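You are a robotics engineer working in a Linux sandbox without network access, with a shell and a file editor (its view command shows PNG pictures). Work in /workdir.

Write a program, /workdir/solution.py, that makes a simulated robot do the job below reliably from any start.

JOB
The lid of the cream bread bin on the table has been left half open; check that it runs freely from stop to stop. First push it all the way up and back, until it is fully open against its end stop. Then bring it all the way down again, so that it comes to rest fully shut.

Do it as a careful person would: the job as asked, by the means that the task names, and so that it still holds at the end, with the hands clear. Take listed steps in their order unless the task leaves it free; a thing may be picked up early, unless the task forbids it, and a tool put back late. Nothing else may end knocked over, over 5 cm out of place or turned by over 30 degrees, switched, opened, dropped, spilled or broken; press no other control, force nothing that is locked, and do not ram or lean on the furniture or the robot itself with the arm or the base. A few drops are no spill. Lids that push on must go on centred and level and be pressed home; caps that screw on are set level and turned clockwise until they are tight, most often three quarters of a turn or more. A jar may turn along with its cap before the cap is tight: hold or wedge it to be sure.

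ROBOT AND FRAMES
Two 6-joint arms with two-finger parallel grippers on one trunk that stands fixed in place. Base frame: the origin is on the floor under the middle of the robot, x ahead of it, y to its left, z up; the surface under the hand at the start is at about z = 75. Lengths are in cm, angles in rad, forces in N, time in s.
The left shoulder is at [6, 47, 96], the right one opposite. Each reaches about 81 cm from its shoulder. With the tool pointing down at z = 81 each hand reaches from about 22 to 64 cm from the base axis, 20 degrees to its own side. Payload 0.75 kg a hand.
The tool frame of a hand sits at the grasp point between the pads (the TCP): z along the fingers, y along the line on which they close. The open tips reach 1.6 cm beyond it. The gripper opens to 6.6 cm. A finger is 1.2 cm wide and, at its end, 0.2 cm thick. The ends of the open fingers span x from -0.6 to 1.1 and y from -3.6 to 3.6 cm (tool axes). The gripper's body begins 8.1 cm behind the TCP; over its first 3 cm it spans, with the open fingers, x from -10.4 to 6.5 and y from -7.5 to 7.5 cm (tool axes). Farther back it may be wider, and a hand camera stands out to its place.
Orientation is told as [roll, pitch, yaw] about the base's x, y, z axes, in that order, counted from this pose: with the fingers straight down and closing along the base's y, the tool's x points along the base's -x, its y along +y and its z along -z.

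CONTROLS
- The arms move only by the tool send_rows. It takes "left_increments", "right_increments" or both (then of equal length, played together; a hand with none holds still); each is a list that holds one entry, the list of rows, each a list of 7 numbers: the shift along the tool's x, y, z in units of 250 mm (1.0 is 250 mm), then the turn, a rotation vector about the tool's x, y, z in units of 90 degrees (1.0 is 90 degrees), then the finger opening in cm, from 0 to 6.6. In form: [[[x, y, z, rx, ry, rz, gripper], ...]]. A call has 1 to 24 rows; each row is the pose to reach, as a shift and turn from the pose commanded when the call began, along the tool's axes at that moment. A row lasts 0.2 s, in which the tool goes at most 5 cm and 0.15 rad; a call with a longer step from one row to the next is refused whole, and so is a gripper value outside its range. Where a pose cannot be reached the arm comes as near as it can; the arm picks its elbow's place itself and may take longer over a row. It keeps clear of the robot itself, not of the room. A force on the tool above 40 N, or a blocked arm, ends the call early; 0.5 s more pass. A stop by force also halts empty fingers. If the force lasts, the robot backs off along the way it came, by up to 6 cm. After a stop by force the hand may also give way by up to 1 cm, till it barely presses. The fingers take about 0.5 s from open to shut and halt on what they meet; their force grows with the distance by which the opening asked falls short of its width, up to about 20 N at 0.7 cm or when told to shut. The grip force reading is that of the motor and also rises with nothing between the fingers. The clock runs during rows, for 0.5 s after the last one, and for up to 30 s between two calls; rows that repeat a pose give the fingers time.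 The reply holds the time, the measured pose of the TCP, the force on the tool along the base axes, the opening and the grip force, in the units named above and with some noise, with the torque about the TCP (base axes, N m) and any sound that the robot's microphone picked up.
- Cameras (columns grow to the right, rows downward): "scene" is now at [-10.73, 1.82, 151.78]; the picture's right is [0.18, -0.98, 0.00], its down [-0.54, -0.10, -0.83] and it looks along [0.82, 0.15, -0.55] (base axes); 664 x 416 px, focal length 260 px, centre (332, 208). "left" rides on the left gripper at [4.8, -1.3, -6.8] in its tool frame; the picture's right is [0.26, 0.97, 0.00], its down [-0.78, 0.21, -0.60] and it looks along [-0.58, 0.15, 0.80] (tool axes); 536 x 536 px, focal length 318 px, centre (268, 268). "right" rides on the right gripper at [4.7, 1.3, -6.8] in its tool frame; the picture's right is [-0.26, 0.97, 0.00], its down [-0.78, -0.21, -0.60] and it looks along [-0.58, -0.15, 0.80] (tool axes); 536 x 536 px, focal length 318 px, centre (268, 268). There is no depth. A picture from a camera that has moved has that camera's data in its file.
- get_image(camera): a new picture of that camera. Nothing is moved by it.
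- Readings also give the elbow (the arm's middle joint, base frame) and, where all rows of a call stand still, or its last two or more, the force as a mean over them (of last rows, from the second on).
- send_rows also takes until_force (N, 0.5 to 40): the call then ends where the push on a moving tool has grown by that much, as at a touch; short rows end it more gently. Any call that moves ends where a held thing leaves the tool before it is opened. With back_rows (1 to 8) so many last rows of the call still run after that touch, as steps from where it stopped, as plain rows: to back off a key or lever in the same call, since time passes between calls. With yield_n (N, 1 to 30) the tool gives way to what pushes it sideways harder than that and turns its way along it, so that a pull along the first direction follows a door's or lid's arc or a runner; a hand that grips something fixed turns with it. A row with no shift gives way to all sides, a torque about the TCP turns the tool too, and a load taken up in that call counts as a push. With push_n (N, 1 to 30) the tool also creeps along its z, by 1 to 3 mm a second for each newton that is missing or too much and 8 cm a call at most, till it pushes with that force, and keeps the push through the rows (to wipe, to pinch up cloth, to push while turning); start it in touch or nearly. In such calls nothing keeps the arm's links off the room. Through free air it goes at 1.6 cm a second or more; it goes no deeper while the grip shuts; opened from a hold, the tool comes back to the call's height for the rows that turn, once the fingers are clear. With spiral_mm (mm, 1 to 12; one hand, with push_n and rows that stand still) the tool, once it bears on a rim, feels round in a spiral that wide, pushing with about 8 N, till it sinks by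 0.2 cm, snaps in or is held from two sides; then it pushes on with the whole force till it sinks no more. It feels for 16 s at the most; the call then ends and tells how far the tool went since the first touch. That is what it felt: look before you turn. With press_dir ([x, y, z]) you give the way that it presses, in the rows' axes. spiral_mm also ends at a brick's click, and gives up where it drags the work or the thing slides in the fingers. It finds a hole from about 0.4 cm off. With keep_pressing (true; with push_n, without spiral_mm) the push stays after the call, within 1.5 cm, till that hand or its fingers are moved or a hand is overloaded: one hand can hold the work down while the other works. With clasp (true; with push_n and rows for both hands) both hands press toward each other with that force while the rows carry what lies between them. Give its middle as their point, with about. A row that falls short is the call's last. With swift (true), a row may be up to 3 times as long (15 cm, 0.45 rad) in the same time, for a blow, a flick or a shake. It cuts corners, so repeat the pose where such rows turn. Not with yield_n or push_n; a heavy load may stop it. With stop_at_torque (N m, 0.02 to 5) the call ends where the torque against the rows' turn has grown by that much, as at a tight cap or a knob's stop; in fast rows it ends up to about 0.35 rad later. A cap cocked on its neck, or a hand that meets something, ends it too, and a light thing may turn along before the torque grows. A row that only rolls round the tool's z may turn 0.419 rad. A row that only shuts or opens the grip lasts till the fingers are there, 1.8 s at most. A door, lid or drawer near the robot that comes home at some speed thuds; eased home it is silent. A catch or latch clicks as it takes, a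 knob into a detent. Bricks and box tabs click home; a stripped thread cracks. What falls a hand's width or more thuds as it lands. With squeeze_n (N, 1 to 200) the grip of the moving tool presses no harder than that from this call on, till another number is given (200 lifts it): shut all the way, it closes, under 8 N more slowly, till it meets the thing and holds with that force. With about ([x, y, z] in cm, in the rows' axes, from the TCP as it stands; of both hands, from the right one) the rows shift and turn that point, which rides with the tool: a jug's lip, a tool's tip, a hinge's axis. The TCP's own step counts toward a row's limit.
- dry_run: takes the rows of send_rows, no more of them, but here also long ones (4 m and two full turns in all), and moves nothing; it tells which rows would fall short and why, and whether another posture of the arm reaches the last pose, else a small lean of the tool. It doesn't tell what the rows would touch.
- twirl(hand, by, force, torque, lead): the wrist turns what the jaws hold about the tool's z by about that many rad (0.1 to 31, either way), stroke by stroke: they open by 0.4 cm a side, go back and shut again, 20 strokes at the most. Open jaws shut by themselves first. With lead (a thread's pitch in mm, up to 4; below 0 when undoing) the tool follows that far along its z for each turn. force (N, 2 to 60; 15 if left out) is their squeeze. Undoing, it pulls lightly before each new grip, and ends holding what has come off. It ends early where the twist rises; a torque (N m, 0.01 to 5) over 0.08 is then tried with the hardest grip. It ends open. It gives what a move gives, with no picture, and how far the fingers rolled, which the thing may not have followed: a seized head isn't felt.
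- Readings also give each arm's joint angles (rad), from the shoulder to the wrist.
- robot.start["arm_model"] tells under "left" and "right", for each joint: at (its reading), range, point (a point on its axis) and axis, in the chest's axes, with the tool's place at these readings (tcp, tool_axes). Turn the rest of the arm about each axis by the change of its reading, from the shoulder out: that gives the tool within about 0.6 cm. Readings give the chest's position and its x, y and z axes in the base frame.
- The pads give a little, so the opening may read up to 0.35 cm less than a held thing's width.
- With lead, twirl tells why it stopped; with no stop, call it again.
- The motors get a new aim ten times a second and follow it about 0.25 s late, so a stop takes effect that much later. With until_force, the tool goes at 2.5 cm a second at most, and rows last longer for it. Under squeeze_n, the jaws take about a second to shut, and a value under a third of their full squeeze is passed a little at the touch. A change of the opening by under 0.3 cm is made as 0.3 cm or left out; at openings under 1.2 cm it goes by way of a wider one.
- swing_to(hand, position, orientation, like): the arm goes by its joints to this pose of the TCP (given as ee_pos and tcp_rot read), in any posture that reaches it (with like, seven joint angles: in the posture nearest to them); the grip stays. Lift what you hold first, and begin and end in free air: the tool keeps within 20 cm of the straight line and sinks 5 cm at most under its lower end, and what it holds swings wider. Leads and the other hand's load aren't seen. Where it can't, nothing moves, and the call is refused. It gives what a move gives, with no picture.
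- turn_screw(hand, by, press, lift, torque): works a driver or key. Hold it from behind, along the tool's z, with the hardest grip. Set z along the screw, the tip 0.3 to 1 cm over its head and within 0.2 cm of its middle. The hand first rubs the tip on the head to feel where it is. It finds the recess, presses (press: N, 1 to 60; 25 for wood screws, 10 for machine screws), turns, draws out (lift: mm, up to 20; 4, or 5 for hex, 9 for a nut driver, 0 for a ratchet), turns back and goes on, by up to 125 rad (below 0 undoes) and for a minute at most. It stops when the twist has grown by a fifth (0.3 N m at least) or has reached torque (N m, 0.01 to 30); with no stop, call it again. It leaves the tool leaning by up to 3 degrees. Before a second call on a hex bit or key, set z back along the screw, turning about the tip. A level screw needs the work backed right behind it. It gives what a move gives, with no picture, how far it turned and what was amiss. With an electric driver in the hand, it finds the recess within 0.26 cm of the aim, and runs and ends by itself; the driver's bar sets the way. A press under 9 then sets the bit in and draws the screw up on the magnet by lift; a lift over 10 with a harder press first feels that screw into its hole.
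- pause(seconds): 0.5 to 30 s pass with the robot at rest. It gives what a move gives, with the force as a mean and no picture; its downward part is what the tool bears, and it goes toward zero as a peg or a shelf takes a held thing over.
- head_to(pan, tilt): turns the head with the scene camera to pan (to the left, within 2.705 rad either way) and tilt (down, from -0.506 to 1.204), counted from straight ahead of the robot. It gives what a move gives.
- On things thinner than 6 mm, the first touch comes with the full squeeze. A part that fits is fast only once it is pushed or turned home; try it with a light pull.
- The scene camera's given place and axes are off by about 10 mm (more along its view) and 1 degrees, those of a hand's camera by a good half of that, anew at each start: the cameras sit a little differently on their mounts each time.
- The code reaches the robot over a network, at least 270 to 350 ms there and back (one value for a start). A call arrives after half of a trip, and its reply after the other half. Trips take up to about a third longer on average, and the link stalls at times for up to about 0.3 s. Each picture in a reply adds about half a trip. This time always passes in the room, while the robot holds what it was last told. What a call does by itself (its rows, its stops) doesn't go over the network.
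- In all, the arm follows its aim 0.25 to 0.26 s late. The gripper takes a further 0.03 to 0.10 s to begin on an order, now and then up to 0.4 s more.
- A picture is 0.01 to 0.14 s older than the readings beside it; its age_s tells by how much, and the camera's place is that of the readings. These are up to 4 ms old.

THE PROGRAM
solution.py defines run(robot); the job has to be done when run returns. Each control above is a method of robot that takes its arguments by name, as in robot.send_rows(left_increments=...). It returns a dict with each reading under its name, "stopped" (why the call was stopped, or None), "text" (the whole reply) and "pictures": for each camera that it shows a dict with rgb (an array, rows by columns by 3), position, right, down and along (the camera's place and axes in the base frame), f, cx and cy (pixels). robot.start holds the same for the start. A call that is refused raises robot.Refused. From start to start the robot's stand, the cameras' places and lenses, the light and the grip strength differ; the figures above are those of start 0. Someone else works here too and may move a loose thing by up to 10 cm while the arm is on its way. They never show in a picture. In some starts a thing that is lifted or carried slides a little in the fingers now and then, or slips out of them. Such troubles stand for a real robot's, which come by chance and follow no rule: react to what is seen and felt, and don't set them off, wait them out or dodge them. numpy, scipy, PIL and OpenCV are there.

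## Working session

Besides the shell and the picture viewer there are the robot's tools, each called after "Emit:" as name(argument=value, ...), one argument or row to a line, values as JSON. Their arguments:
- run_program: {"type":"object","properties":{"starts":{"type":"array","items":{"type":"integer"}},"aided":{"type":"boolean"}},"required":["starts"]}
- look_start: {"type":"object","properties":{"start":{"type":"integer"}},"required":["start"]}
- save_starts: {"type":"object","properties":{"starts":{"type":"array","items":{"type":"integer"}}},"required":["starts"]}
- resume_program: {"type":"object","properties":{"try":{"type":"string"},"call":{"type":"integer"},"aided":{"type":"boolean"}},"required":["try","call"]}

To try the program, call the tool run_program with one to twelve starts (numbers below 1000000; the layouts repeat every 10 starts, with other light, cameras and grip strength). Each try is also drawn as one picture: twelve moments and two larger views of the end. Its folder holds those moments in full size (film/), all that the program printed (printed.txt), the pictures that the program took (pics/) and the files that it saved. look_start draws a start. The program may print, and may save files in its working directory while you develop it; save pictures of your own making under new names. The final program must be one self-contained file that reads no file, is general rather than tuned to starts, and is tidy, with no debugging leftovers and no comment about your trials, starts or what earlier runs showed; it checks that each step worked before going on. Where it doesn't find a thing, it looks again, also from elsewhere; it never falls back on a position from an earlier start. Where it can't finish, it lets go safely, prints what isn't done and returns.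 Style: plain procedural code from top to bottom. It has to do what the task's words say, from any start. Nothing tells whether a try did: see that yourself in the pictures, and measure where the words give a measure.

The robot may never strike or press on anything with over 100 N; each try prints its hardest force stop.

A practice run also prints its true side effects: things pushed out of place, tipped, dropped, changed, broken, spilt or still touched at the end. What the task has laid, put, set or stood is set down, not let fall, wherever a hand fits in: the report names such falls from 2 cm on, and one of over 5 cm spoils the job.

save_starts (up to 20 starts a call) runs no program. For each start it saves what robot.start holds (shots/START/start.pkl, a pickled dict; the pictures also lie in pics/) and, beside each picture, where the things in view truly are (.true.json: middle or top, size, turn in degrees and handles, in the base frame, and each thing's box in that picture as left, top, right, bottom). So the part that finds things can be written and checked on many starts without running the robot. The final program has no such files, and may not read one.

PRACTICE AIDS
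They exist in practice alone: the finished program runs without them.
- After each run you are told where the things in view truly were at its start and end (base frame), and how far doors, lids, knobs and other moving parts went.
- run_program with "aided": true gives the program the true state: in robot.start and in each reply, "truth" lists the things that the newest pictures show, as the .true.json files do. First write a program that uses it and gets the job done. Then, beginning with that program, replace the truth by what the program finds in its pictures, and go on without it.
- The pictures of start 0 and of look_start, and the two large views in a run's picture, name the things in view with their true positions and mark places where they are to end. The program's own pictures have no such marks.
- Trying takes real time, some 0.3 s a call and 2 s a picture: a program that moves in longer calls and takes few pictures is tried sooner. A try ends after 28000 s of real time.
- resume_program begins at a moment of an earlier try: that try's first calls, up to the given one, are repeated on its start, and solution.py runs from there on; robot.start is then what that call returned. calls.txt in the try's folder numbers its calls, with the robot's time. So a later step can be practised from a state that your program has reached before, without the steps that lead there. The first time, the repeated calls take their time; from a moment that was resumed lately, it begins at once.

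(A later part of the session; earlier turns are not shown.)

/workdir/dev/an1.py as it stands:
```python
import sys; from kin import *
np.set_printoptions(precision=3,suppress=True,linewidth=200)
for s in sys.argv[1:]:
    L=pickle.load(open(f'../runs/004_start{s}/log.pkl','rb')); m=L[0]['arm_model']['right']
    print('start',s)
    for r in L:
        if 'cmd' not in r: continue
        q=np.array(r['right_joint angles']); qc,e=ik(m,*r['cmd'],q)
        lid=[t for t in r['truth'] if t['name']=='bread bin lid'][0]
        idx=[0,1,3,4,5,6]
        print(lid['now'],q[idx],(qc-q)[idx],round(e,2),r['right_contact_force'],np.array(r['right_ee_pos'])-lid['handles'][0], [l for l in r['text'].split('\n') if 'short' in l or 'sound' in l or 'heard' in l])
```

```bash
cd /workdir/dev; sed -i "s/if 'cmd' not in r: continue/if 'cmd' not in r or 'right_joint angles' not in r: continue/" an1.py; python3 an1.py 2 4; python3 -c "
import pickle
L=pickle.load(open('../runs/004_start2/log.pkl','rb'))
print(list(L[2]))
print([r for r in L if r['tag']=='move'][12]['text'])"
```

```text
start 2
35.0 [ 0.92   0.435  1.546 -0.764  0.648 -0.237] [-0.006 -0.003 -0.019  0.003 -0.008 -0.007] 0.0 [-11.5, -12.8, 0.5] [-3.49 -1.96  3.29] []
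35.0 [ 0.874  0.586  1.417 -0.756  0.607 -0.267] [-0.004 -0.008 -0.007 -0.009 -0.016  0.007] 0.0 [-12.1, -12.8, 1.8] [ 0.09 -0.82 -0.36] []
35.4 [ 0.873  0.586  1.415 -0.757  0.597 -0.267] [-0.003 -0.008 -0.005 -0.008 -0.006  0.007] 0.0 [-5.2, -3.7, 5.0] [ 0.13 -0.71 -0.41] []
38.3 [ 0.853  0.59   1.381 -0.693  0.602 -0.356] [-0.011 -0.012 -0.023 -0.005  0.01   0.001] 0.0 [-14.6, -13.3, -4.6] [ 0.15 -0.69 -0.3 ] []
46.9 [ 0.817  0.628  1.25  -0.597  0.658 -0.489] [-0.01  -0.01  -0.016 -0.006  0.001  0.003] 0.0 [-17.4, -16.2, -3.4] [ 0.25 -0.7  -0.34] []
54.5 [ 0.782  0.681  1.114 -0.517  0.71  -0.602] [-0.011 -0.002 -0.028 -0.002  0.004 -0.004] 0.0 [-19.3, -15.9, -3.4] [ 0.34 -0.7  -0.39] []
63.0 [ 0.745  0.766  0.929 -0.442  0.78  -0.717] [-0.009 -0.002 -0.025 -0.001  0.004  0.   ] 0.0 [-21.8, -18.4, -3.1] [ 0.43 -0.71 -0.4 ] []
69.5 [ 0.717  0.859  0.738 -0.387  0.855 -0.803] [-0.007 -0.006 -0.011 -0.002 -0.001  0.006] 0.0 [-25.5, -19.8, -3.7] [ 0.48 -0.71 -0.34] []
72.8 [ 0.703  0.925  0.611 -0.36   0.908 -0.846] [-0.005 -0.013  0.002 -0.003 -0.007  0.008] 0.0 [-27.0, -21.5, -4.0] [ 0.51 -0.72 -0.38] []
74.4 [ 0.696  0.963  0.534 -0.346  0.939 -0.869] [-0.006 -0.001 -0.019  0.002  0.004  0.001] 0.0 [-27.2, -22.0, -3.1] [ 0.5  -0.7  -0.35] []
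76.1 [ 0.689  1.023  0.417 -0.326  0.988 -0.902] [-0.007  0.013 -0.045  0.004  0.018 -0.003] 0.0 [-23.4, -18.3, -1.9] [ 0.6  -0.66 -0.32] []
76.8 [ 0.686  1.112  0.239 -0.307  1.066 -0.939] [-0.012  0.015 -0.043  0.006  0.011 -0.004] 0.23 [-3.7, -0.8, 4.1] [ 0.83 -0.51 -0.35] ['right hand out of reach, approached as far as the arm can: row 4 (row 4: the arm is stretched; short by 0.3 cm and 0.0 rad)']
77.2 [ 0.684  1.134  0.201 -0.304  1.077 -0.946] [-0.016 -0.003 -0.005  0.007 -0.015 -0.003] 0.53 [-1.0, 2.5, 4.7] [ 0.8  -0.51 -0.38] ['right hand out of reach, approached as far as the arm can: row 3 (row 3: the arm is stretched; short by 0.3 cm and 0.0 rad)']
72.1 [ 0.705  0.894  0.679 -0.377  0.859 -0.824] [-0.011  0.04  -0.103  0.021  0.054 -0.025] 0.0 [25.3, 22.1, 12.1] [ 0.59 -0.73 -0.46] []
64.1 [ 0.74   0.778  0.911 -0.447  0.771 -0.716] [-0.013  0.014 -0.056  0.02   0.028 -0.024] 0.0 [21.0, 20.7, 9.8] [ 0.53 -0.74 -0.55] []
55.6 [ 0.777  0.696  1.091 -0.518  0.71  -0.606] [-0.015  0.003 -0.043  0.016  0.015 -0.024] 0.0 [16.7, 19.5, 7.0] [ 0.54 -0.73 -0.56] []
47.3 [ 0.813  0.641  1.237 -0.602  0.654 -0.485] [-0.015 -0.008 -0.034  0.017  0.013 -0.027] 0.0 [14.8, 18.6, 3.4] [ 0.56 -0.72 -0.66] []
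38.1 [ 0.852  0.607  1.365 -0.693  0.611 -0.356] [-0.018 -0.019 -0.033  0.015  0.008 -0.027] 0.0 [15.5, 21.1, -1.2] [ 0.47 -0.74 -0.72] []
29.8 [ 0.885  0.595  1.463 -0.796  0.571 -0.216] [-0.017 -0.032 -0.023  0.015  0.008 -0.026] 0.0 [15.4, 21.5, -4.6] [ 0.48 -0.73 -0.79] []
22.2 [ 0.915  0.593  1.55  -0.909  0.543 -0.066] [-0.014 -0.036 -0.021  0.015  0.002 -0.025] 0.0 [15.8, 20.8, -7.6] [ 0.44 -0.78 -0.84] []
17.2 [ 0.935  0.593  1.618 -1.033  0.522  0.08 ] [-0.005 -0.025 -0.019  0.017 -0.004 -0.012] 0.0 [12.7, 15.1, -6.0] [ 0.34 -0.81 -0.92] []
14.5 [ 0.949  0.595  1.667 -1.159  0.506  0.22 ] [ 0.005  0.002 -0.017  0.014 -0.008  0.012] 0.0 [11.1, 4.6, 1.1] [ 0.33 -0.82 -0.92] []
8.4 [ 0.967  0.623  1.7   -1.265  0.499  0.353] [ 0.001  0.005 -0.024  0.023 -0.012  0.   ] 0.0 [9.3, 4.0, 2.6] [ 0.29 -0.8  -0.88] []
4.3 [ 0.976  0.649  1.712 -1.328  0.494  0.431] [-0.     0.005 -0.025  0.021 -0.013  0.001] 0.0 [4.8, 2.2, 4.9] [ 0.31 -0.83 -0.93] []
0.4 [ 0.983  0.677  1.723 -1.398  0.49   0.515] [-0.002  0.006 -0.03   0.028 -0.013 -0.008] 0.0 [6.8, 2.4, 3.9] [ 0.36 -0.88 -1.03] []
-0.0 [ 0.983  0.688  1.723 -1.443  0.49   0.562] [ 0.002  0.018 -0.029  0.027 -0.015 -0.   ] 0.0 [0.5, -5.1, 13.5] [ 0.45 -0.77 -1.1 ] []
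-0.0 [ 0.995  0.702  1.723 -1.443  0.482  0.602] [-0.01   0.004 -0.029  0.027 -0.007 -0.04 ] 0.0 [0.3, 0.0, 4.9] [-0.3  -0.38 -1.96] []
-0.0 [ 1.14   0.389  1.988 -1.251  0.588  0.503] [-0.013 -0.024 -0.024  0.014  0.001 -0.03 ] 0.0 [7.3, 12.4, -8.5] [-7.69 -2.61  5.08] []
-0.0 [ 1.14   0.387  1.99  -1.25   0.588  0.503] [-0.013 -0.022 -0.026  0.013  0.001 -0.03 ] 0.0 [0.9, -0.8, -0.6] [-7.73 -2.68  5.11] []
start 4
35.0 [ 1.052  0.143  1.979 -0.958  0.637  0.077] [-0.003  0.004 -0.015 -0.006 -0.004  0.006] 0.0 [-8.0, -11.0, 1.2] [-3.38 -2.05  3.72] []
35.0 [ 0.988  0.29   1.911 -1.045  0.553  0.14 ] [-0.004  0.    -0.015 -0.007 -0.007  0.006] 0.0 [-8.6, -9.9, 3.5] [ 0.12 -0.98  0.01] []
34.3 [ 0.986  0.29   1.911 -1.051  0.552  0.159] [-0.002  0.    -0.015 -0.001 -0.006 -0.013] 0.0 [-8.7, -8.9, 3.4] [ 0.45 -0.92  0.25] []
37.3 [ 0.965  0.29   1.878 -0.977  0.548  0.065] [-0.017 -0.014 -0.017  0.    -0.001 -0.031] 0.0 [-12.1, -6.0, 0.1] [ 0.39 -0.86  0.19] []
46.7 [ 0.911  0.297  1.794 -0.871  0.55  -0.087] [-0.012 -0.005 -0.017 -0.001  0.004 -0.03 ] 0.0 [-11.8, -10.3, -1.5] [ 0.23 -0.84  0.18] []
55.3 [ 0.862  0.326  1.7   -0.773  0.56  -0.236] [-0.011 -0.002 -0.016 -0.003  0.004 -0.021] 0.0 [-13.1, -10.2, -0.4] [ 0.24 -0.81  0.06] []
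63.7 [ 0.812  0.37   1.599 -0.686  0.567 -0.372] [-0.008  0.001 -0.017 -0.001  0.009 -0.013] 0.0 [-12.4, -8.3, -0.3] [ 0.21 -0.78  0.07] []
70.1 [ 0.778  0.415  1.513 -0.628  0.581 -0.459] [-0.008 -0.001 -0.012  0.002  0.006 -0.013] 0.0 [-13.0, -10.0, -0.4] [ 0.25 -0.73 -0.02] []
73.1 [ 0.763  0.438  1.471 -0.597  0.588 -0.504] [-0.009  0.    -0.012  0.     0.005 -0.009] 0.0 [-13.1, -9.7, -0.1] [ 0.22 -0.71 -0.03] []
75.2 [ 0.752  0.456  1.442 -0.579  0.592 -0.531] [-0.008 -0.001 -0.012  0.001  0.005 -0.008] 0.0 [-12.4, -11.2, -0.4] [ 0.26 -0.7   0.02] []
77.2 [ 0.742  0.475  1.412 -0.562  0.597 -0.553] [-0.009 -0.002 -0.011  0.002  0.005 -0.012] 0.0 [-13.9, -10.2, 0.0] [ 0.2  -0.68 -0.08] []
78.0 [ 0.735  0.485  1.389 -0.541  0.606 -0.578] [-0.012  0.006 -0.017 -0.002  0.    -0.012] 0.0 [-22.2, -14.6, 1.9] [ 0.23 -0.64 -0.02] []
78.0 [ 0.728  0.497  1.365 -0.531  0.607 -0.593] [-0.012  0.008 -0.016  0.001  0.003 -0.015] 0.0 [-21.0, -14.4, 3.6] [ 0.23 -0.66 -0.02] []
76.3 [ 0.749  0.464  1.433 -0.6    0.586 -0.518] [-0.    -0.015  0.015  0.008  0.004 -0.003] 0.0 [14.9, 14.9, 8.0] [ 0.31 -0.73 -0.03] []
67.5 [ 0.794  0.398  1.553 -0.681  0.571 -0.403] [-0.002 -0.011  0.006  0.01   0.004 -0.005] 0.0 [13.0, 15.0, 7.5] [ 0.35 -0.78 -0.07] []
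58.7 [ 0.838  0.356  1.655 -0.763  0.562 -0.276] [ 0.001 -0.019  0.007  0.004  0.    -0.007] 0.0 [11.2, 13.0, 4.8] [ 0.55 -0.88 -0.25] []
50.0 [ 0.888  0.323  1.751 -0.855  0.557 -0.136] [-0.001 -0.021  0.006  0.    -0.005 -0.009] 0.0 [9.0, 12.5, 3.4] [ 0.71 -0.91 -0.32] []
41.4 [ 0.935  0.307  1.836 -0.956  0.548  0.014] [ 0.001 -0.025  0.007 -0.002 -0.003 -0.009] 0.0 [7.1, 11.8, 1.8] [ 0.82 -0.93 -0.27] []
32.9 [ 0.981  0.305  1.918 -1.072  0.538  0.178] [ 0.003 -0.026  0.001  0.004  0.002 -0.013] 0.0 [10.1, 12.3, -2.1] [ 0.94 -1.04 -0.2 ] []
27.9 [ 1.012  0.305  1.981 -1.187  0.538  0.332] [ 0.016 -0.012  0.003  0.002  0.     0.001] 0.0 [8.3, 4.2, 0.8] [ 1.04 -1.01 -0.2 ] []
20.2 [ 1.049  0.332  2.033 -1.306  0.539  0.506] [ 0.019 -0.007  0.002 -0.     0.    -0.   ] 0.0 [8.8, 0.9, 2.4] [ 1.02 -1.1  -0.11] []
12.3 [ 1.08   0.379  2.072 -1.431  0.545  0.679] [ 0.022 -0.005  0.001  0.001 -0.001  0.   ] 0.0 [12.1, 1.6, 2.6] [ 1.18 -1.05  0.02] []
5.8 [ 1.101  0.428  2.089 -1.522  0.553  0.808] [ 0.02  -0.006  0.001 -0.001 -0.003 -0.002] 0.0 [9.9, 0.4, 2.8] [ 1.17 -1.06  0.16] []
1.8 [ 1.11   0.463  2.096 -1.583  0.559  0.888] [ 0.022 -0.006  0.001 -0.001 -0.004 -0.   ] 0.0 [10.7, 1.1, 4.1] [ 1.24 -1.06  0.2 ] []
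-0.0 [ 1.117  0.482  2.103 -1.642  0.572  0.967] [ 0.023  0.014 -0.003 -0.002 -0.011 -0.001] 0.0 [4.5, -7.2, 16.0] [ 1.38 -1.07  0.24] []
-0.0 [ 1.119  0.494  2.103 -1.688  0.586  1.018] [ 0.025  0.033 -0.003  0.001 -0.02   0.004] 0.0 [0.8, -16.4, 26.5] [ 1.51 -0.96  0.09] []
-0.0 [ 1.129  0.511  2.103 -1.686  0.579  1.018] [ 0.015  0.016 -0.003 -0.001 -0.013  0.004] 0.0 [1.2, -7.8, 13.6] [ 0.91 -0.84 -0.82] []
-0.0 [ 1.358  0.209  2.283 -1.295  0.695  0.759] [ 0.    -0.035 -0.001  0.002  0.006 -0.005] 0.0 [3.8, 12.8, -8.0] [-6.22 -2.19  5.58] []
-0.0 [ 1.358  0.208  2.285 -1.295  0.695  0.757] [ 0.    -0.034 -0.003  0.002  0.006 -0.003] 0.0 [2.3, 11.8, -7.2] [-6.24 -2.23  5.61] []
['stopped', 'text', 'taken', 'truth', 'pictures', 'tag']
t: 33.6
left_ee_pos: [28.41, 37.83, 111.48]
left_tcp_rot: [0.005, 0.016, 0.002]
left_contact_force: [11.0, -5.6, 7.0]
left_ft_torque: [-0.1, -0.35, 0.04]
left_grip_width: 6.6
left_grip_force: 0.1
left_joint angles: [0.387, -0.36, 0.0, 1.752, 0.002, 1.765, 0.387]
left_elbow: [1.4, 48.91, 126.2]
right_ee_pos: [65.1, -5.51, 96.22]
right_tcp_rot: [-0.776, -0.143, 1.731]
right_contact_force: [-1.0, 2.5, 4.7]
right_ft_torque: [-0.23, 0.39, -0.04]
right_grip_width: 0.34
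right_grip_force: 24.1
right_joint angles: [0.684, 1.134, 0.0, 0.201, -0.304, 1.077, -0.946]
right_elbow: [28.99, -28.2, 103.28]
right hand out of reach, approached as far as the arm can: row 3 (row 3: the arm is stretched; short by 0.3 cm and 0.0 rad)
right joints allow a turn about the tool's z of: [4.014, -2.094]
chest position: [-0.04, -0.01, 96.01]
chest axes: [[1.0, 0.0, 0.0002], [0.0, 1.0, -0.0001], [-0.0002, 0.0001, 1.0]]
head pan, tilt: [-0.101, 0.798]
```

```bash
cd /workdir; python3 -c "
import pickle,numpy as np,cv2
from PIL import Image
def C(rgb):
    f=cv2.GaussianBlur(rgb.astype(np.float32),(0,0),0.8); c=((f[...,0]+f[...,1])/2-f[...,2])/(f.mean(2)+30)
    return np.repeat(np.clip(128+c*600,0,255).astype(np.uint8)[...,None],3,2)
A=[];B=[]
for s in range(1,13):
    L={r['tag']:r for r in pickle.load(open(f'runs/004_start{s}/log.pkl','rb'))}
    im=L['scene']['pictures']['scene']['rgb'][110:290,200:440]; A.append(np.hstack([im,C(im)]))
    im=L['pre11']['pictures']['right']['rgb']; B.append(cv2.resize(np.hstack([im,C(im)]),(660,330),interpolation=cv2.INTER_AREA))
Image.fromarray(np.vstack([np.hstack(A[i*3:i*3+3]) for i in range(4)])).resize((1920,960),Image.BICUBIC).save('pics/a.png')
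Image.fromarray(np.vstack([np.hstack(B[i*3:i*3+3]) for i in range(4)])).save('pics/b.png')
"
```

```text
(no output)
```

View /workdir/pics/a.png

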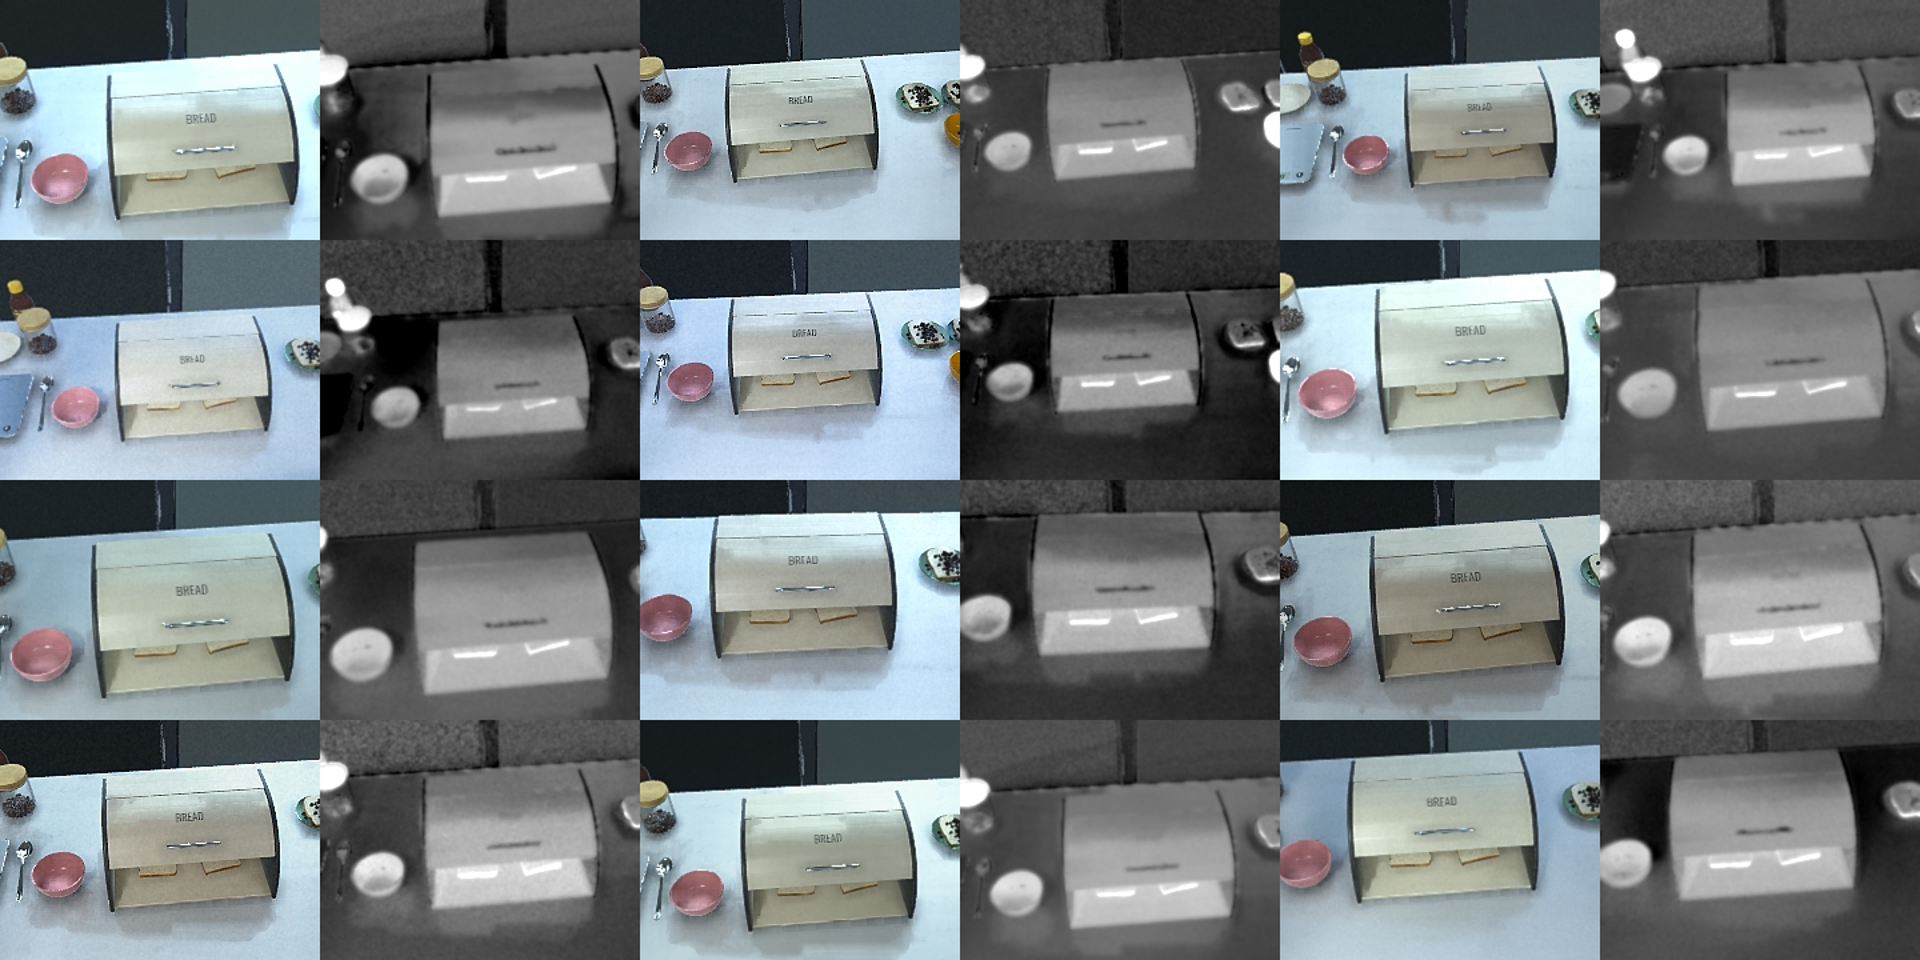

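View /workdir/pics/b.png

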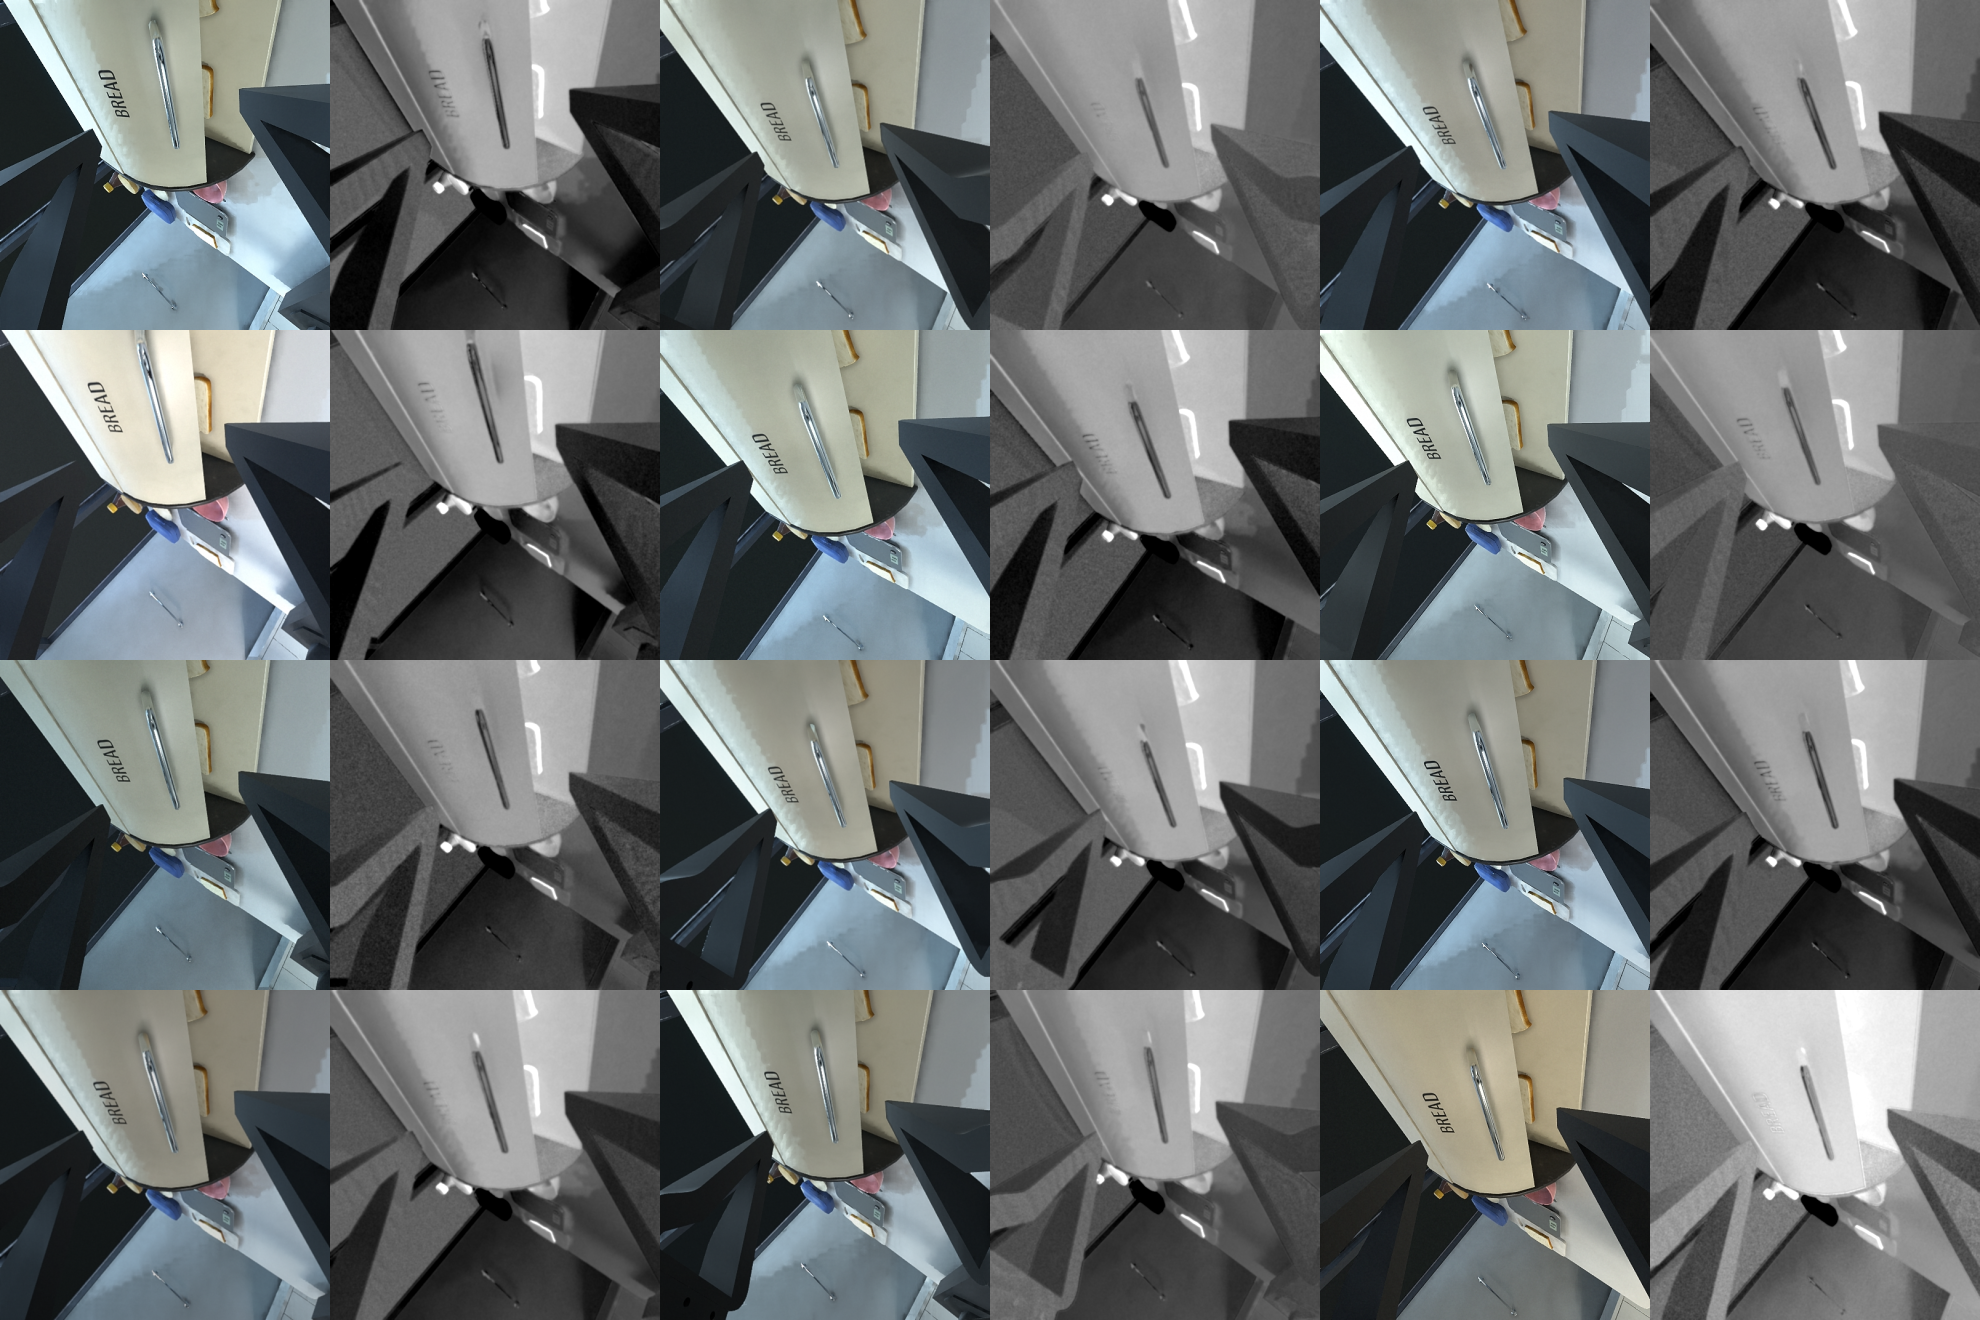

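```bash
cd /workdir/dev; cat > vis.py <<'EOF'
import numpy as np, cv2
from scipy.optimize import least_squares
from scipy.spatial.transform import Rotation as Rot
S=dict(lid_r=16.6,half=18.1,rim_r=17.5,rim_y=19.0,floor_x=-16.7,floor_z=-0.5,back_x=8.6,back_z=17.2,seam_x=0.3,seam_z=16.8,edge_a=0.0,edge_r=16.6,bar=0.4,bar_r=20.6,bar_a=12.2,base_z=-0.4)
X,Y,Z=np.eye(3)
def radial(deg):
    a=np.radians(deg); return np.stack([-np.cos(a),0*a,np.sin(a)],-1)
def channels(rgb):
    f=cv2.GaussianBlur(rgb.astype(np.float32),(0,0),0.7)
    g=f.mean(2)
    return np.dstack([g/255,((f[...,0]+f[...,1])/2-f[...,2])/(g+30)])
def outline(lid,eye,S=S):
    """rows: point, direction along, direction across, channel weights, on lid, group"""
    parts=[]
    def add(name,p,along,across,w,moves=False):
        n=len(p); parts.append((name,p,np.broadcast_to(along,(n,3)),np.broadcast_to(across,(n,3)),np.tile(w,(n,1)),np.full(n,moves)))
    span=np.linspace(-17,17,35)[:,None]*Y
    add('floor',span+[S['floor_x'],0,S['floor_z']],Y,X,[0,20])
    add('back',span+[S['back_x'],0,S['back_z']],Y,-X,[2,15])
    for s in (-1,1):
        add('seam',span[::2]+[S['seam_x']+s*0.15,0,S['seam_z']],Y,s*X,[15,0])
    if lid>6: add('edge',span+S['edge_r']*radial(lid+S['edge_a']),Y,radial(lid+90),[6,-20],True)
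    c=S['bar_r']*radial(lid+S['bar_a']); side=np.cross(Y,c-eye); side/=np.linalg.norm(side)
    for s in (-1,1):
        add('bar',np.linspace(-4.5,4.5,15)[:,None]*Y+c+s*S['bar']*side,Y,s*side,[0,20],True)
    for s in (-1,1):
        a=np.arange(3,90,3.5); a=a[radial(a)@eye>S['rim_r']+3]
        if s*eye[1]<S['half']:
            b=a[a>lid+3]
            add('rim',S['lid_r']*radial(b)+s*S['half']*Y,radial(b+90),-s*Y,[6,0])
            add('outer',S['rim_r']*radial(a)+s*S['rim_y']*Y,radial(a+90),s*Y,[6,0])
    names=np.concatenate([[p[0]]*len(p[1]) for p in parts])
    return [names]+[np.concatenate([p[i] for p in parts]) for i in range(1,6)]
def cam(pic): return np.array(pic['position'],float),np.array([pic['right'],pic['down'],pic['along']],float)
def view(pic,pivot,st):
    """st[K,8] -> rotation [K,3,3], shift [K,3] from bin frame to camera frame"""
    P,A=cam(pic); pivot=P if pivot is None else pivot
    E=Rot.from_rotvec(np.radians(st[:,5:8])).as_matrix(); B=Rot.from_euler('z',st[:,3:4],degrees=True).as_matrix()
    M=A@E.transpose(0,2,1)
    return M@B, np.einsum('kij,kj->ki',M,st[:,:3]-pivot)-A@(P-pivot)
def eye_of(pic,pivot,st):
    R,t=view(pic,pivot,st[None]); return -R[0].T@t[0]
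def project(pic,pivot,st,pts,moves,lid0):
    R,t=view(pic,pivot,st)
    L=Rot.from_euler('y',st[:,4:5]-lid0,degrees=True).as_matrix()
    q=np.where(moves[:,None],pts@L.transpose(0,2,1),pts)@R.transpose(0,2,1)+t[:,None]
    return q[...,:2]/np.maximum(q[...,2:],1)*pic['f']+[pic['cx']-0.5,pic['cy']-0.5]
def sample(img,uv):
    sh=uv.shape[:-1]; u=uv.reshape(sh[0],-1,2).astype(np.float32)
    return cv2.remap(img,u,None,cv2.INTER_LINEAR,borderMode=cv2.BORDER_CONSTANT,borderValue=(np.nan,np.nan)).reshape(*sh,2)
def score(img,pic,pivot,st,o,lid0,gap):
    _,p,al,ac,w,mv=o
    d=sample(img,project(pic,pivot,st,p+gap*ac,mv,lid0))-sample(img,project(pic,pivot,st,p-gap*ac,mv,lid0))
    return np.tanh(np.nan_to_num((d*w).sum(-1))/2).sum(-1)
def match(img,pic,pivot,st,o,W):
    _,p,al,ac,w,mv=o
    uv,u1,u2=(project(pic,pivot,st[None],x,mv,st[4])[0] for x in (p,p+0.1*al,p+0.1*ac))
    t=u1-uv; t/=np.linalg.norm(t,axis=1,keepdims=True); n=t[:,::-1]*[1,-1]; n*=np.sign(((u2-uv)*n).sum(1))[:,None]
    k=np.arange(-W-1,W+1.01,0.25)
    pr=(sample(img,uv[:,None,None]+k[:,None,None]*n[:,None,None]+np.arange(-2,3)[:,None]*t[:,None,None]).mean(2)*w[:,None]).sum(-1)
    g=pr[:,8:]-pr[:,:-8]; seen=np.isfinite(g).all(1); g=np.nan_to_num(g)
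    i=g.argmax(1); top=g.max(1)
    near=np.clip(g-0.7*top[:,None],0,None)*(abs(np.arange(g.shape[1])-i[:,None])<=6)
    off=(near*k[4:-4]).sum(1)/np.maximum(near.sum(1),1e-9)
    ok=seen&(top>0.2)&(i>0)&(i<g.shape[1]-1)
    return uv+off[:,None]*n,n,ok,seen,top
def refine(img,pic,pivot,st,prior,sig,S=S,Ws=(6,4,3,2)):
    for W in Ws:
        o=outline(st[4],eye_of(pic,pivot,st),S); tg,n,ok,seen,top=match(img,pic,pivot,st,o,W); lid0=st[4]
        def res(x): return ((project(pic,pivot,x,o[1],o[5],lid0)-tg)*n).sum(-1)[:,ok]
        for it in range(6):
            r=res(st+np.vstack([np.zeros(8),np.eye(8)*1e-3])); J=(r[1:]-r[0]).T/1e-3; r=r[0]
            wt=1/(1+(r/(W/3))**2)**2/4
            st=st-np.linalg.solve(J.T@(wt[:,None]*J)+np.diag(sig**-2.),J.T@(wt*r)+(st-prior)/sig**2)
    r=np.full(len(ok),np.nan); r[ok]=res(st[None])[0]
    return st,(o,tg,n,ok,seen,r,top,lid0)
def search(img,pic,pivot,prior,sig,gaps,rng):
    st=prior.copy(); cov=np.diag((1.3*sig)**2.)
    for gap in gaps:
        eye=eye_of(pic,pivot,st); o=outline(st[4],eye); b=cv2.GaussianBlur(img,(0,0),0.5*gap*pic['f']/np.linalg.norm(eye)); lid0=st[4]
        for it in range(4):
            c=rng.multivariate_normal(st,cov,1000)
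            sc=score(b,pic,pivot,c,o,lid0,gap)-0.5*(((c-prior)/sig)**2).sum(1)
            e=c[np.argsort(-sc)[:60]]; st=e.mean(0); cov=0.3*cov+0.9*np.cov(e.T)
    return st
def draw(pic,pivot,st,info,k=2):
    im=cv2.resize(np.ascontiguousarray(pic['rgb']),None,fx=k,fy=k,interpolation=cv2.INTER_CUBIC)
    o,tg,n,ok,seen,r,top,lid0=info
    uv=project(pic,pivot,st[None],o[1],o[5],lid0)[0]
    for u,g,rr in zip(uv,ok,r):
        if abs(u).max()<5000: cv2.circle(im,tuple(((u+0.5)*k).astype(int)),2,(0,255,0) if g and abs(rr)<1 else (255,160,0) if g else (255,0,0),-1)
    return im
EOF
cat > t1.py <<'EOF'
import pickle,time,glob
from vis import *
from PIL import Image
np.set_printoptions(precision=2,suppress=True,linewidth=200)
def truth(r):
    l=[t for t in r['truth'] if t['name']=='bread bin lid'][0]
    return np.r_[l['pivot'],np.degrees(np.arctan2(-l['axis'][0],l['axis'][1])),l['now'],0,0,0]
def tcp(pic,s0):
    # tcp from the camera's place
    return None
def load():
    D=[]
    for f in ['../runs/002_start0/log.pkl']+[f'../runs/004_start{s}/log.pkl' for s in range(1,13)]:
        for r in pickle.load(open(f,'rb')):
            if r['tag'] in('move','start','park'): continue
            for c,pic in r['pictures'].items():
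                P,A=cam(pic)
                D.append(dict(name=f.split('/')[2]+'_'+r['tag'],cam=c,pic=pic,pivot=None if c=='scene' else P+8.4*A[2],true=truth(r),tag=r['tag']))
    return D
if __name__=='__main__':
    D=load(); rng=np.random.default_rng(0); out=[];ims=[]
    for d in D:
        if d['tag'] not in ('scene','pre20','pre11','v0','v1','v3','v4','w0','w2'): continue
        t0=time.time(); img=channels(d['pic']['rgb'])
        sig=np.array([2,2,1.2,1.5,1.5,1,1,1.]) if d['cam']=='scene' else np.array([2,2,1.2,1.5,1.5,4,4,4.])
        st=search(img,d['pic'],d['pivot'],d['true'],sig,(2,1.2,.7) if d['cam']=='scene' else (2.5,1.2,.6,.3),rng)
        s1=st; st,info=refine(img,d['pic'],d['pivot'],st,d['true'],sig)
        o,tg,n,ok,seen,r,top,_=info
        print(d['name'],s1-d['true'],st-d['true'],'in %.2f'%((abs(r)<1).sum()/seen.sum()),'%.1f'%(time.time()-t0))
        d['st']=st; out.append(d)
        if d['cam']!='scene' and len(ims)<12: ims.append(draw(d['pic'],d['pivot'],st,info,1))
    pickle.dump(out,open('fit0.pkl','wb'))
    Image.fromarray(np.vstack([np.hstack(ims[i*4:i*4+4]) for i in range(3)])).save('../pics/a.png')
EOF
python3 t1.py
```

```text
002_start0_scene [ 0.04 -0.42 -0.94  0.39 -0.54 -0.68  0.38  0.07] [ 0.96 -0.16 -0.8   0.01 -0.17 -0.27 -0.34  0.01] in 0.74 0.4
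002_start0_v0 [-0.09 -0.08  0.96 -0.11 -0.81 -1.17  1.15  0.93] [-0.27 -0.9   0.76  0.1  -0.59 -1.44  1.44  0.71] in 0.65 0.4
002_start0_v1 [-0.13  0.36  0.76 -0.2  -0.65 -0.99  1.13  0.39] [-0.12 -0.1   0.76  0.06 -0.78 -1.59  0.93 -0.27] in 0.58 0.5
002_start0_v3 [-0.37  0.13  0.48 -0.28 -0.7  -0.66 -0.58  0.78] [-0.42  0.27  0.48 -0.2  -0.72 -0.57 -0.56  0.75] in 0.62 0.5
002_start0_v4 [-0.39  0.17  0.38 -0.06 -1.24 -0.8  -1.    0.46] [-0.55  0.43  0.31 -0.16 -0.68 -0.7  -0.76  0.42] in 0.56 0.5
002_start0_w0 [ 0.46  0.25  0.63 -0.22 -0.9   1.3   1.34  2.34] [ 0.33  0.23  0.68 -0.33 -0.62  1.08  1.37  1.96] in 0.50 0.5
002_start0_w2 [-0.13  0.3  -1.02 -0.24  1.58  0.23  3.72  1.92] [-0.18 -0.35 -0.85 -0.03  1.36 -0.45  3.43  1.07] in 0.61 0.5
004_start1_scene [-0.49 -2.15 -1.2   1.28 -1.3  -0.71  0.71  0.39] [ 1.09 -1.72 -1.16  0.26 -0.41  0.09 -0.55  0.34] in 0.73 0.4
004_start1_pre20 [-0.25 -1.28  0.19  0.3  -1.48 -1.84 -3.2   2.63] [-0.36 -1.69  0.03  0.15 -1.1  -2.13 -2.92  1.87] in 0.71 0.4
004_start1_pre11 [ 0.13 -1.73  0.06  0.36 -1.7  -2.16 -3.03  2.91] [-0.11 -2.41 -0.1   0.16 -1.26 -2.2  -2.66  2.48] in 0.58 0.5
004_start2_scene [-0.61  0.31 -1.65  0.59 -0.62 -0.29 -0.16 -0.38] [ 0.21  0.45 -1.19  0.45 -0.09 -0.13 -0.92 -0.36] in 0.77 0.3
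004_start2_pre20 [ 0.19  0.2   0.84  0.01 -0.81 -0.1  -0.82 -1.56] [ 0.1   0.31  0.64  0.17 -0.74 -0.29 -0.6  -1.68] in 0.69 0.4
004_start2_pre11 [ 0.29  0.8   0.73  0.38 -1.11  0.01 -1.03 -1.01] [ 0.24  0.55  0.63  0.13 -0.92 -0.18 -0.93 -1.64] in 0.64 0.5
004_start3_scene [-1.39 -3.3  -1.04  0.96 -1.12 -0.94  0.81  0.7 ] [ 0.01 -2.2  -0.72 -0.03 -0.22  0.25 -0.45  0.7 ] in 0.73 0.3
004_start3_pre20 [-0.45  0.34  1.22  0.17 -1.09  1.87  0.94 -2.9 ] [-0.5   0.14  1.07  0.35 -0.85  1.56  1.05 -3.25] in 0.75 0.4
004_start3_pre11 [-0.4   0.52  0.95  0.06 -1.35  1.81  0.48 -3.2 ] [-0.53  0.45  0.81  0.36 -1.05  1.55  0.63 -3.47] in 0.60 0.5
004_start4_scene [ 0.13 -0.85 -0.48 -0.1  -0.26 -0.23 -0.06  0.31] [ 0.05 -0.96 -0.44 -0.02 -0.36 -0.25 -0.05  0.28] in 0.90 0.3
004_start4_pre20 [ 0.37 -2.72  0.15  0.44 -0.89  1.15 -4.63  1.83] [ 0.25 -2.7   0.01  0.54 -0.72  0.97 -4.44  1.58] in 0.72 0.4
004_start4_pre11 [ 0.99 -2.2   0.46  0.16 -1.53  1.19 -4.04  3.96] [ 0.86 -3.61  0.28  0.44 -0.9   0.76 -3.72  2.68] in 0.64 0.5
004_start5_scene [-0.38 -0.24 -0.74 -0.31 -0.69 -0.65  0.28  0.22] [-0.01 -0.01 -0.59 -0.37 -0.95 -0.35  0.03  0.17] in 0.82 0.4
004_start5_pre20 [-0.41 -0.66  1.33  0.34 -1.27  1.55  2.45 -1.9 ] [-0.57 -1.21  1.21  0.52 -1.01  1.44  2.61 -1.94] in 0.80 0.4
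004_start5_pre11 [-0.54  0.07  1.1   0.46 -1.65  1.48  2.25 -2.11] [-0.7  -1.07  1.01  0.58 -1.03  1.28  2.34 -2.8 ] in 0.61 0.5
004_start6_scene [-1.51 -0.67 -0.16  0.58 -0.76 -0.28  1.74 -0.07] [ 0.13 -0.21  0.49  0.06  0.11  0.17  0.33  0.03] in 0.72 0.4
004_start6_pre20 [ 1.04 -0.81  0.7   0.29 -1.32  1.3   0.84  1.02] [ 0.94 -1.18  0.5   0.38 -1.01  0.94  1.04  0.42] in 0.69 0.4
004_start6_pre11 [ 1.07 -0.36  0.52  0.04 -1.53  1.26  1.05  0.69] [ 0.96 -0.82  0.42  0.24 -1.15  0.93  1.1  -0.11] in 0.55 0.5
004_start7_scene [-0.47 -0.28  0.66  0.5  -0.49 -0.22  0.49 -0.12] [-0.2  -0.07  0.33  0.23 -0.76  0.04  0.57 -0.07] in 0.72 0.4
004_start7_pre20 [ 0.29 -0.36  0.31  0.05 -1.16  1.95 -1.69  1.16] [ 0.19 -0.84  0.16  0.18 -0.91  1.58 -1.52  0.53] in 0.70 0.4
004_start7_pre11 [ 0.46 -0.46  0.16 -0.27 -1.23  1.91 -1.21  1.23] [ 0.41 -0.8   0.15  0.11 -1.05  1.55 -1.34  0.59] in 0.64 0.5
004_start8_scene [-2.36 -0.38  1.09 -1.12 -0.32 -0.83  0.99  0.54] [-2.06 -0.21  1.32 -1.08 -0.74 -0.69  0.77  0.59] in 0.78 0.4
004_start8_pre20 [ 0.76  1.45  0.03  0.22 -0.95  1.69 -0.54 -3.11] [ 1.07  1.07  0.6   0.32 -1.75  1.47 -1.6  -3.33] in 0.76 0.4
004_start8_pre11 [ 0.85  1.56 -0.08  0.07 -1.26  1.67 -0.9  -3.22] [ 0.77  1.62 -0.25  0.2  -1.03  1.45 -0.66 -3.54] in 0.63 0.5
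004_start9_scene [-1.78 -0.41 -0.63  1.25 -0.49 -0.72  1.25 -0.48] [-0.2   0.46 -0.03  0.56  0.38  0.1  -0.15 -0.38] in 0.73 0.4
004_start9_pre20 [-0.96  0.57  1.36 -0.11 -1.56  0.97 -0.46 -1.26] [-1.1  -0.78  1.16  0.33 -1.08  0.5  -0.23 -1.86] in 0.71 0.4
004_start9_pre11 [-0.97 -0.11  1.1   0.16 -1.71  0.66 -0.75 -1.42] [-1.09 -0.77  0.86  0.37 -1.22  0.47 -0.32 -1.89] in 0.60 0.6
004_start10_scene [ 0.33 -1.46 -2.11  1.18 -0.67 -0.77  1.3  -0.11] [ 2.15 -0.74 -1.15  0.32  0.03 -0.12 -0.28  0.  ] in 0.74 0.4
004_start10_pre20 [-0.58 -0.37  1.17  0.34 -1.07 -0.25  0.28  0.99] [-0.59 -1.14  0.98  0.24 -0.53 -0.74  0.48 -0.04] in 0.74 0.4
004_start10_pre11 [-0.51 -0.54  0.97 -0.43 -1.33 -0.37  0.12  0.09] [-0.6  -1.07  0.88  0.3  -0.66 -0.86  0.14 -0.72] in 0.62 0.5
004_start11_scene [-0.67 -0.04 -1.3   0.77 -1.42 -0.53  0.99  0.05] [ 0.61 -0.04 -0.67 -0.18 -0.   -0.31 -0.36  0.07] in 0.70 0.4
004_start11_pre20 [ 0.66  0.34 -0.45 -0.51 -1.19 -2.03 -2.69  2.52] [ 0.94 -0.68  0.03  0.04 -1.72 -2.73 -3.61  1.85] in 0.76 0.4
004_start11_pre11 [ 0.9  -0.41 -0.54 -0.27 -1.33 -2.47 -2.59  2.74] [ 0.85 -1.27 -0.68  0.03 -0.86 -2.8  -2.4   2.03] in 0.65 0.6
004_start12_scene [-1.3   0.03 -0.02 -0.11 -0.21 -0.09  0.66  0.02] [-0.52  0.03 -0.07 -0.18 -1.07 -0.08  0.47  0.08] in 0.79 0.4
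004_start12_pre20 [-0.7   0.27  0.79  0.18 -0.9  -0.6  -0.38 -1.79] [-0.74 -0.09  0.82  0.24 -0.79 -0.89 -0.53 -2.23] in 0.70 0.5
004_start12_pre11 [-0.49  0.39  0.69  0.03 -1.13 -0.58 -0.67 -1.84] [-0.62  0.07  0.7   0.26 -1.   -0.83 -0.81 -2.19] in 0.62 0.6
```

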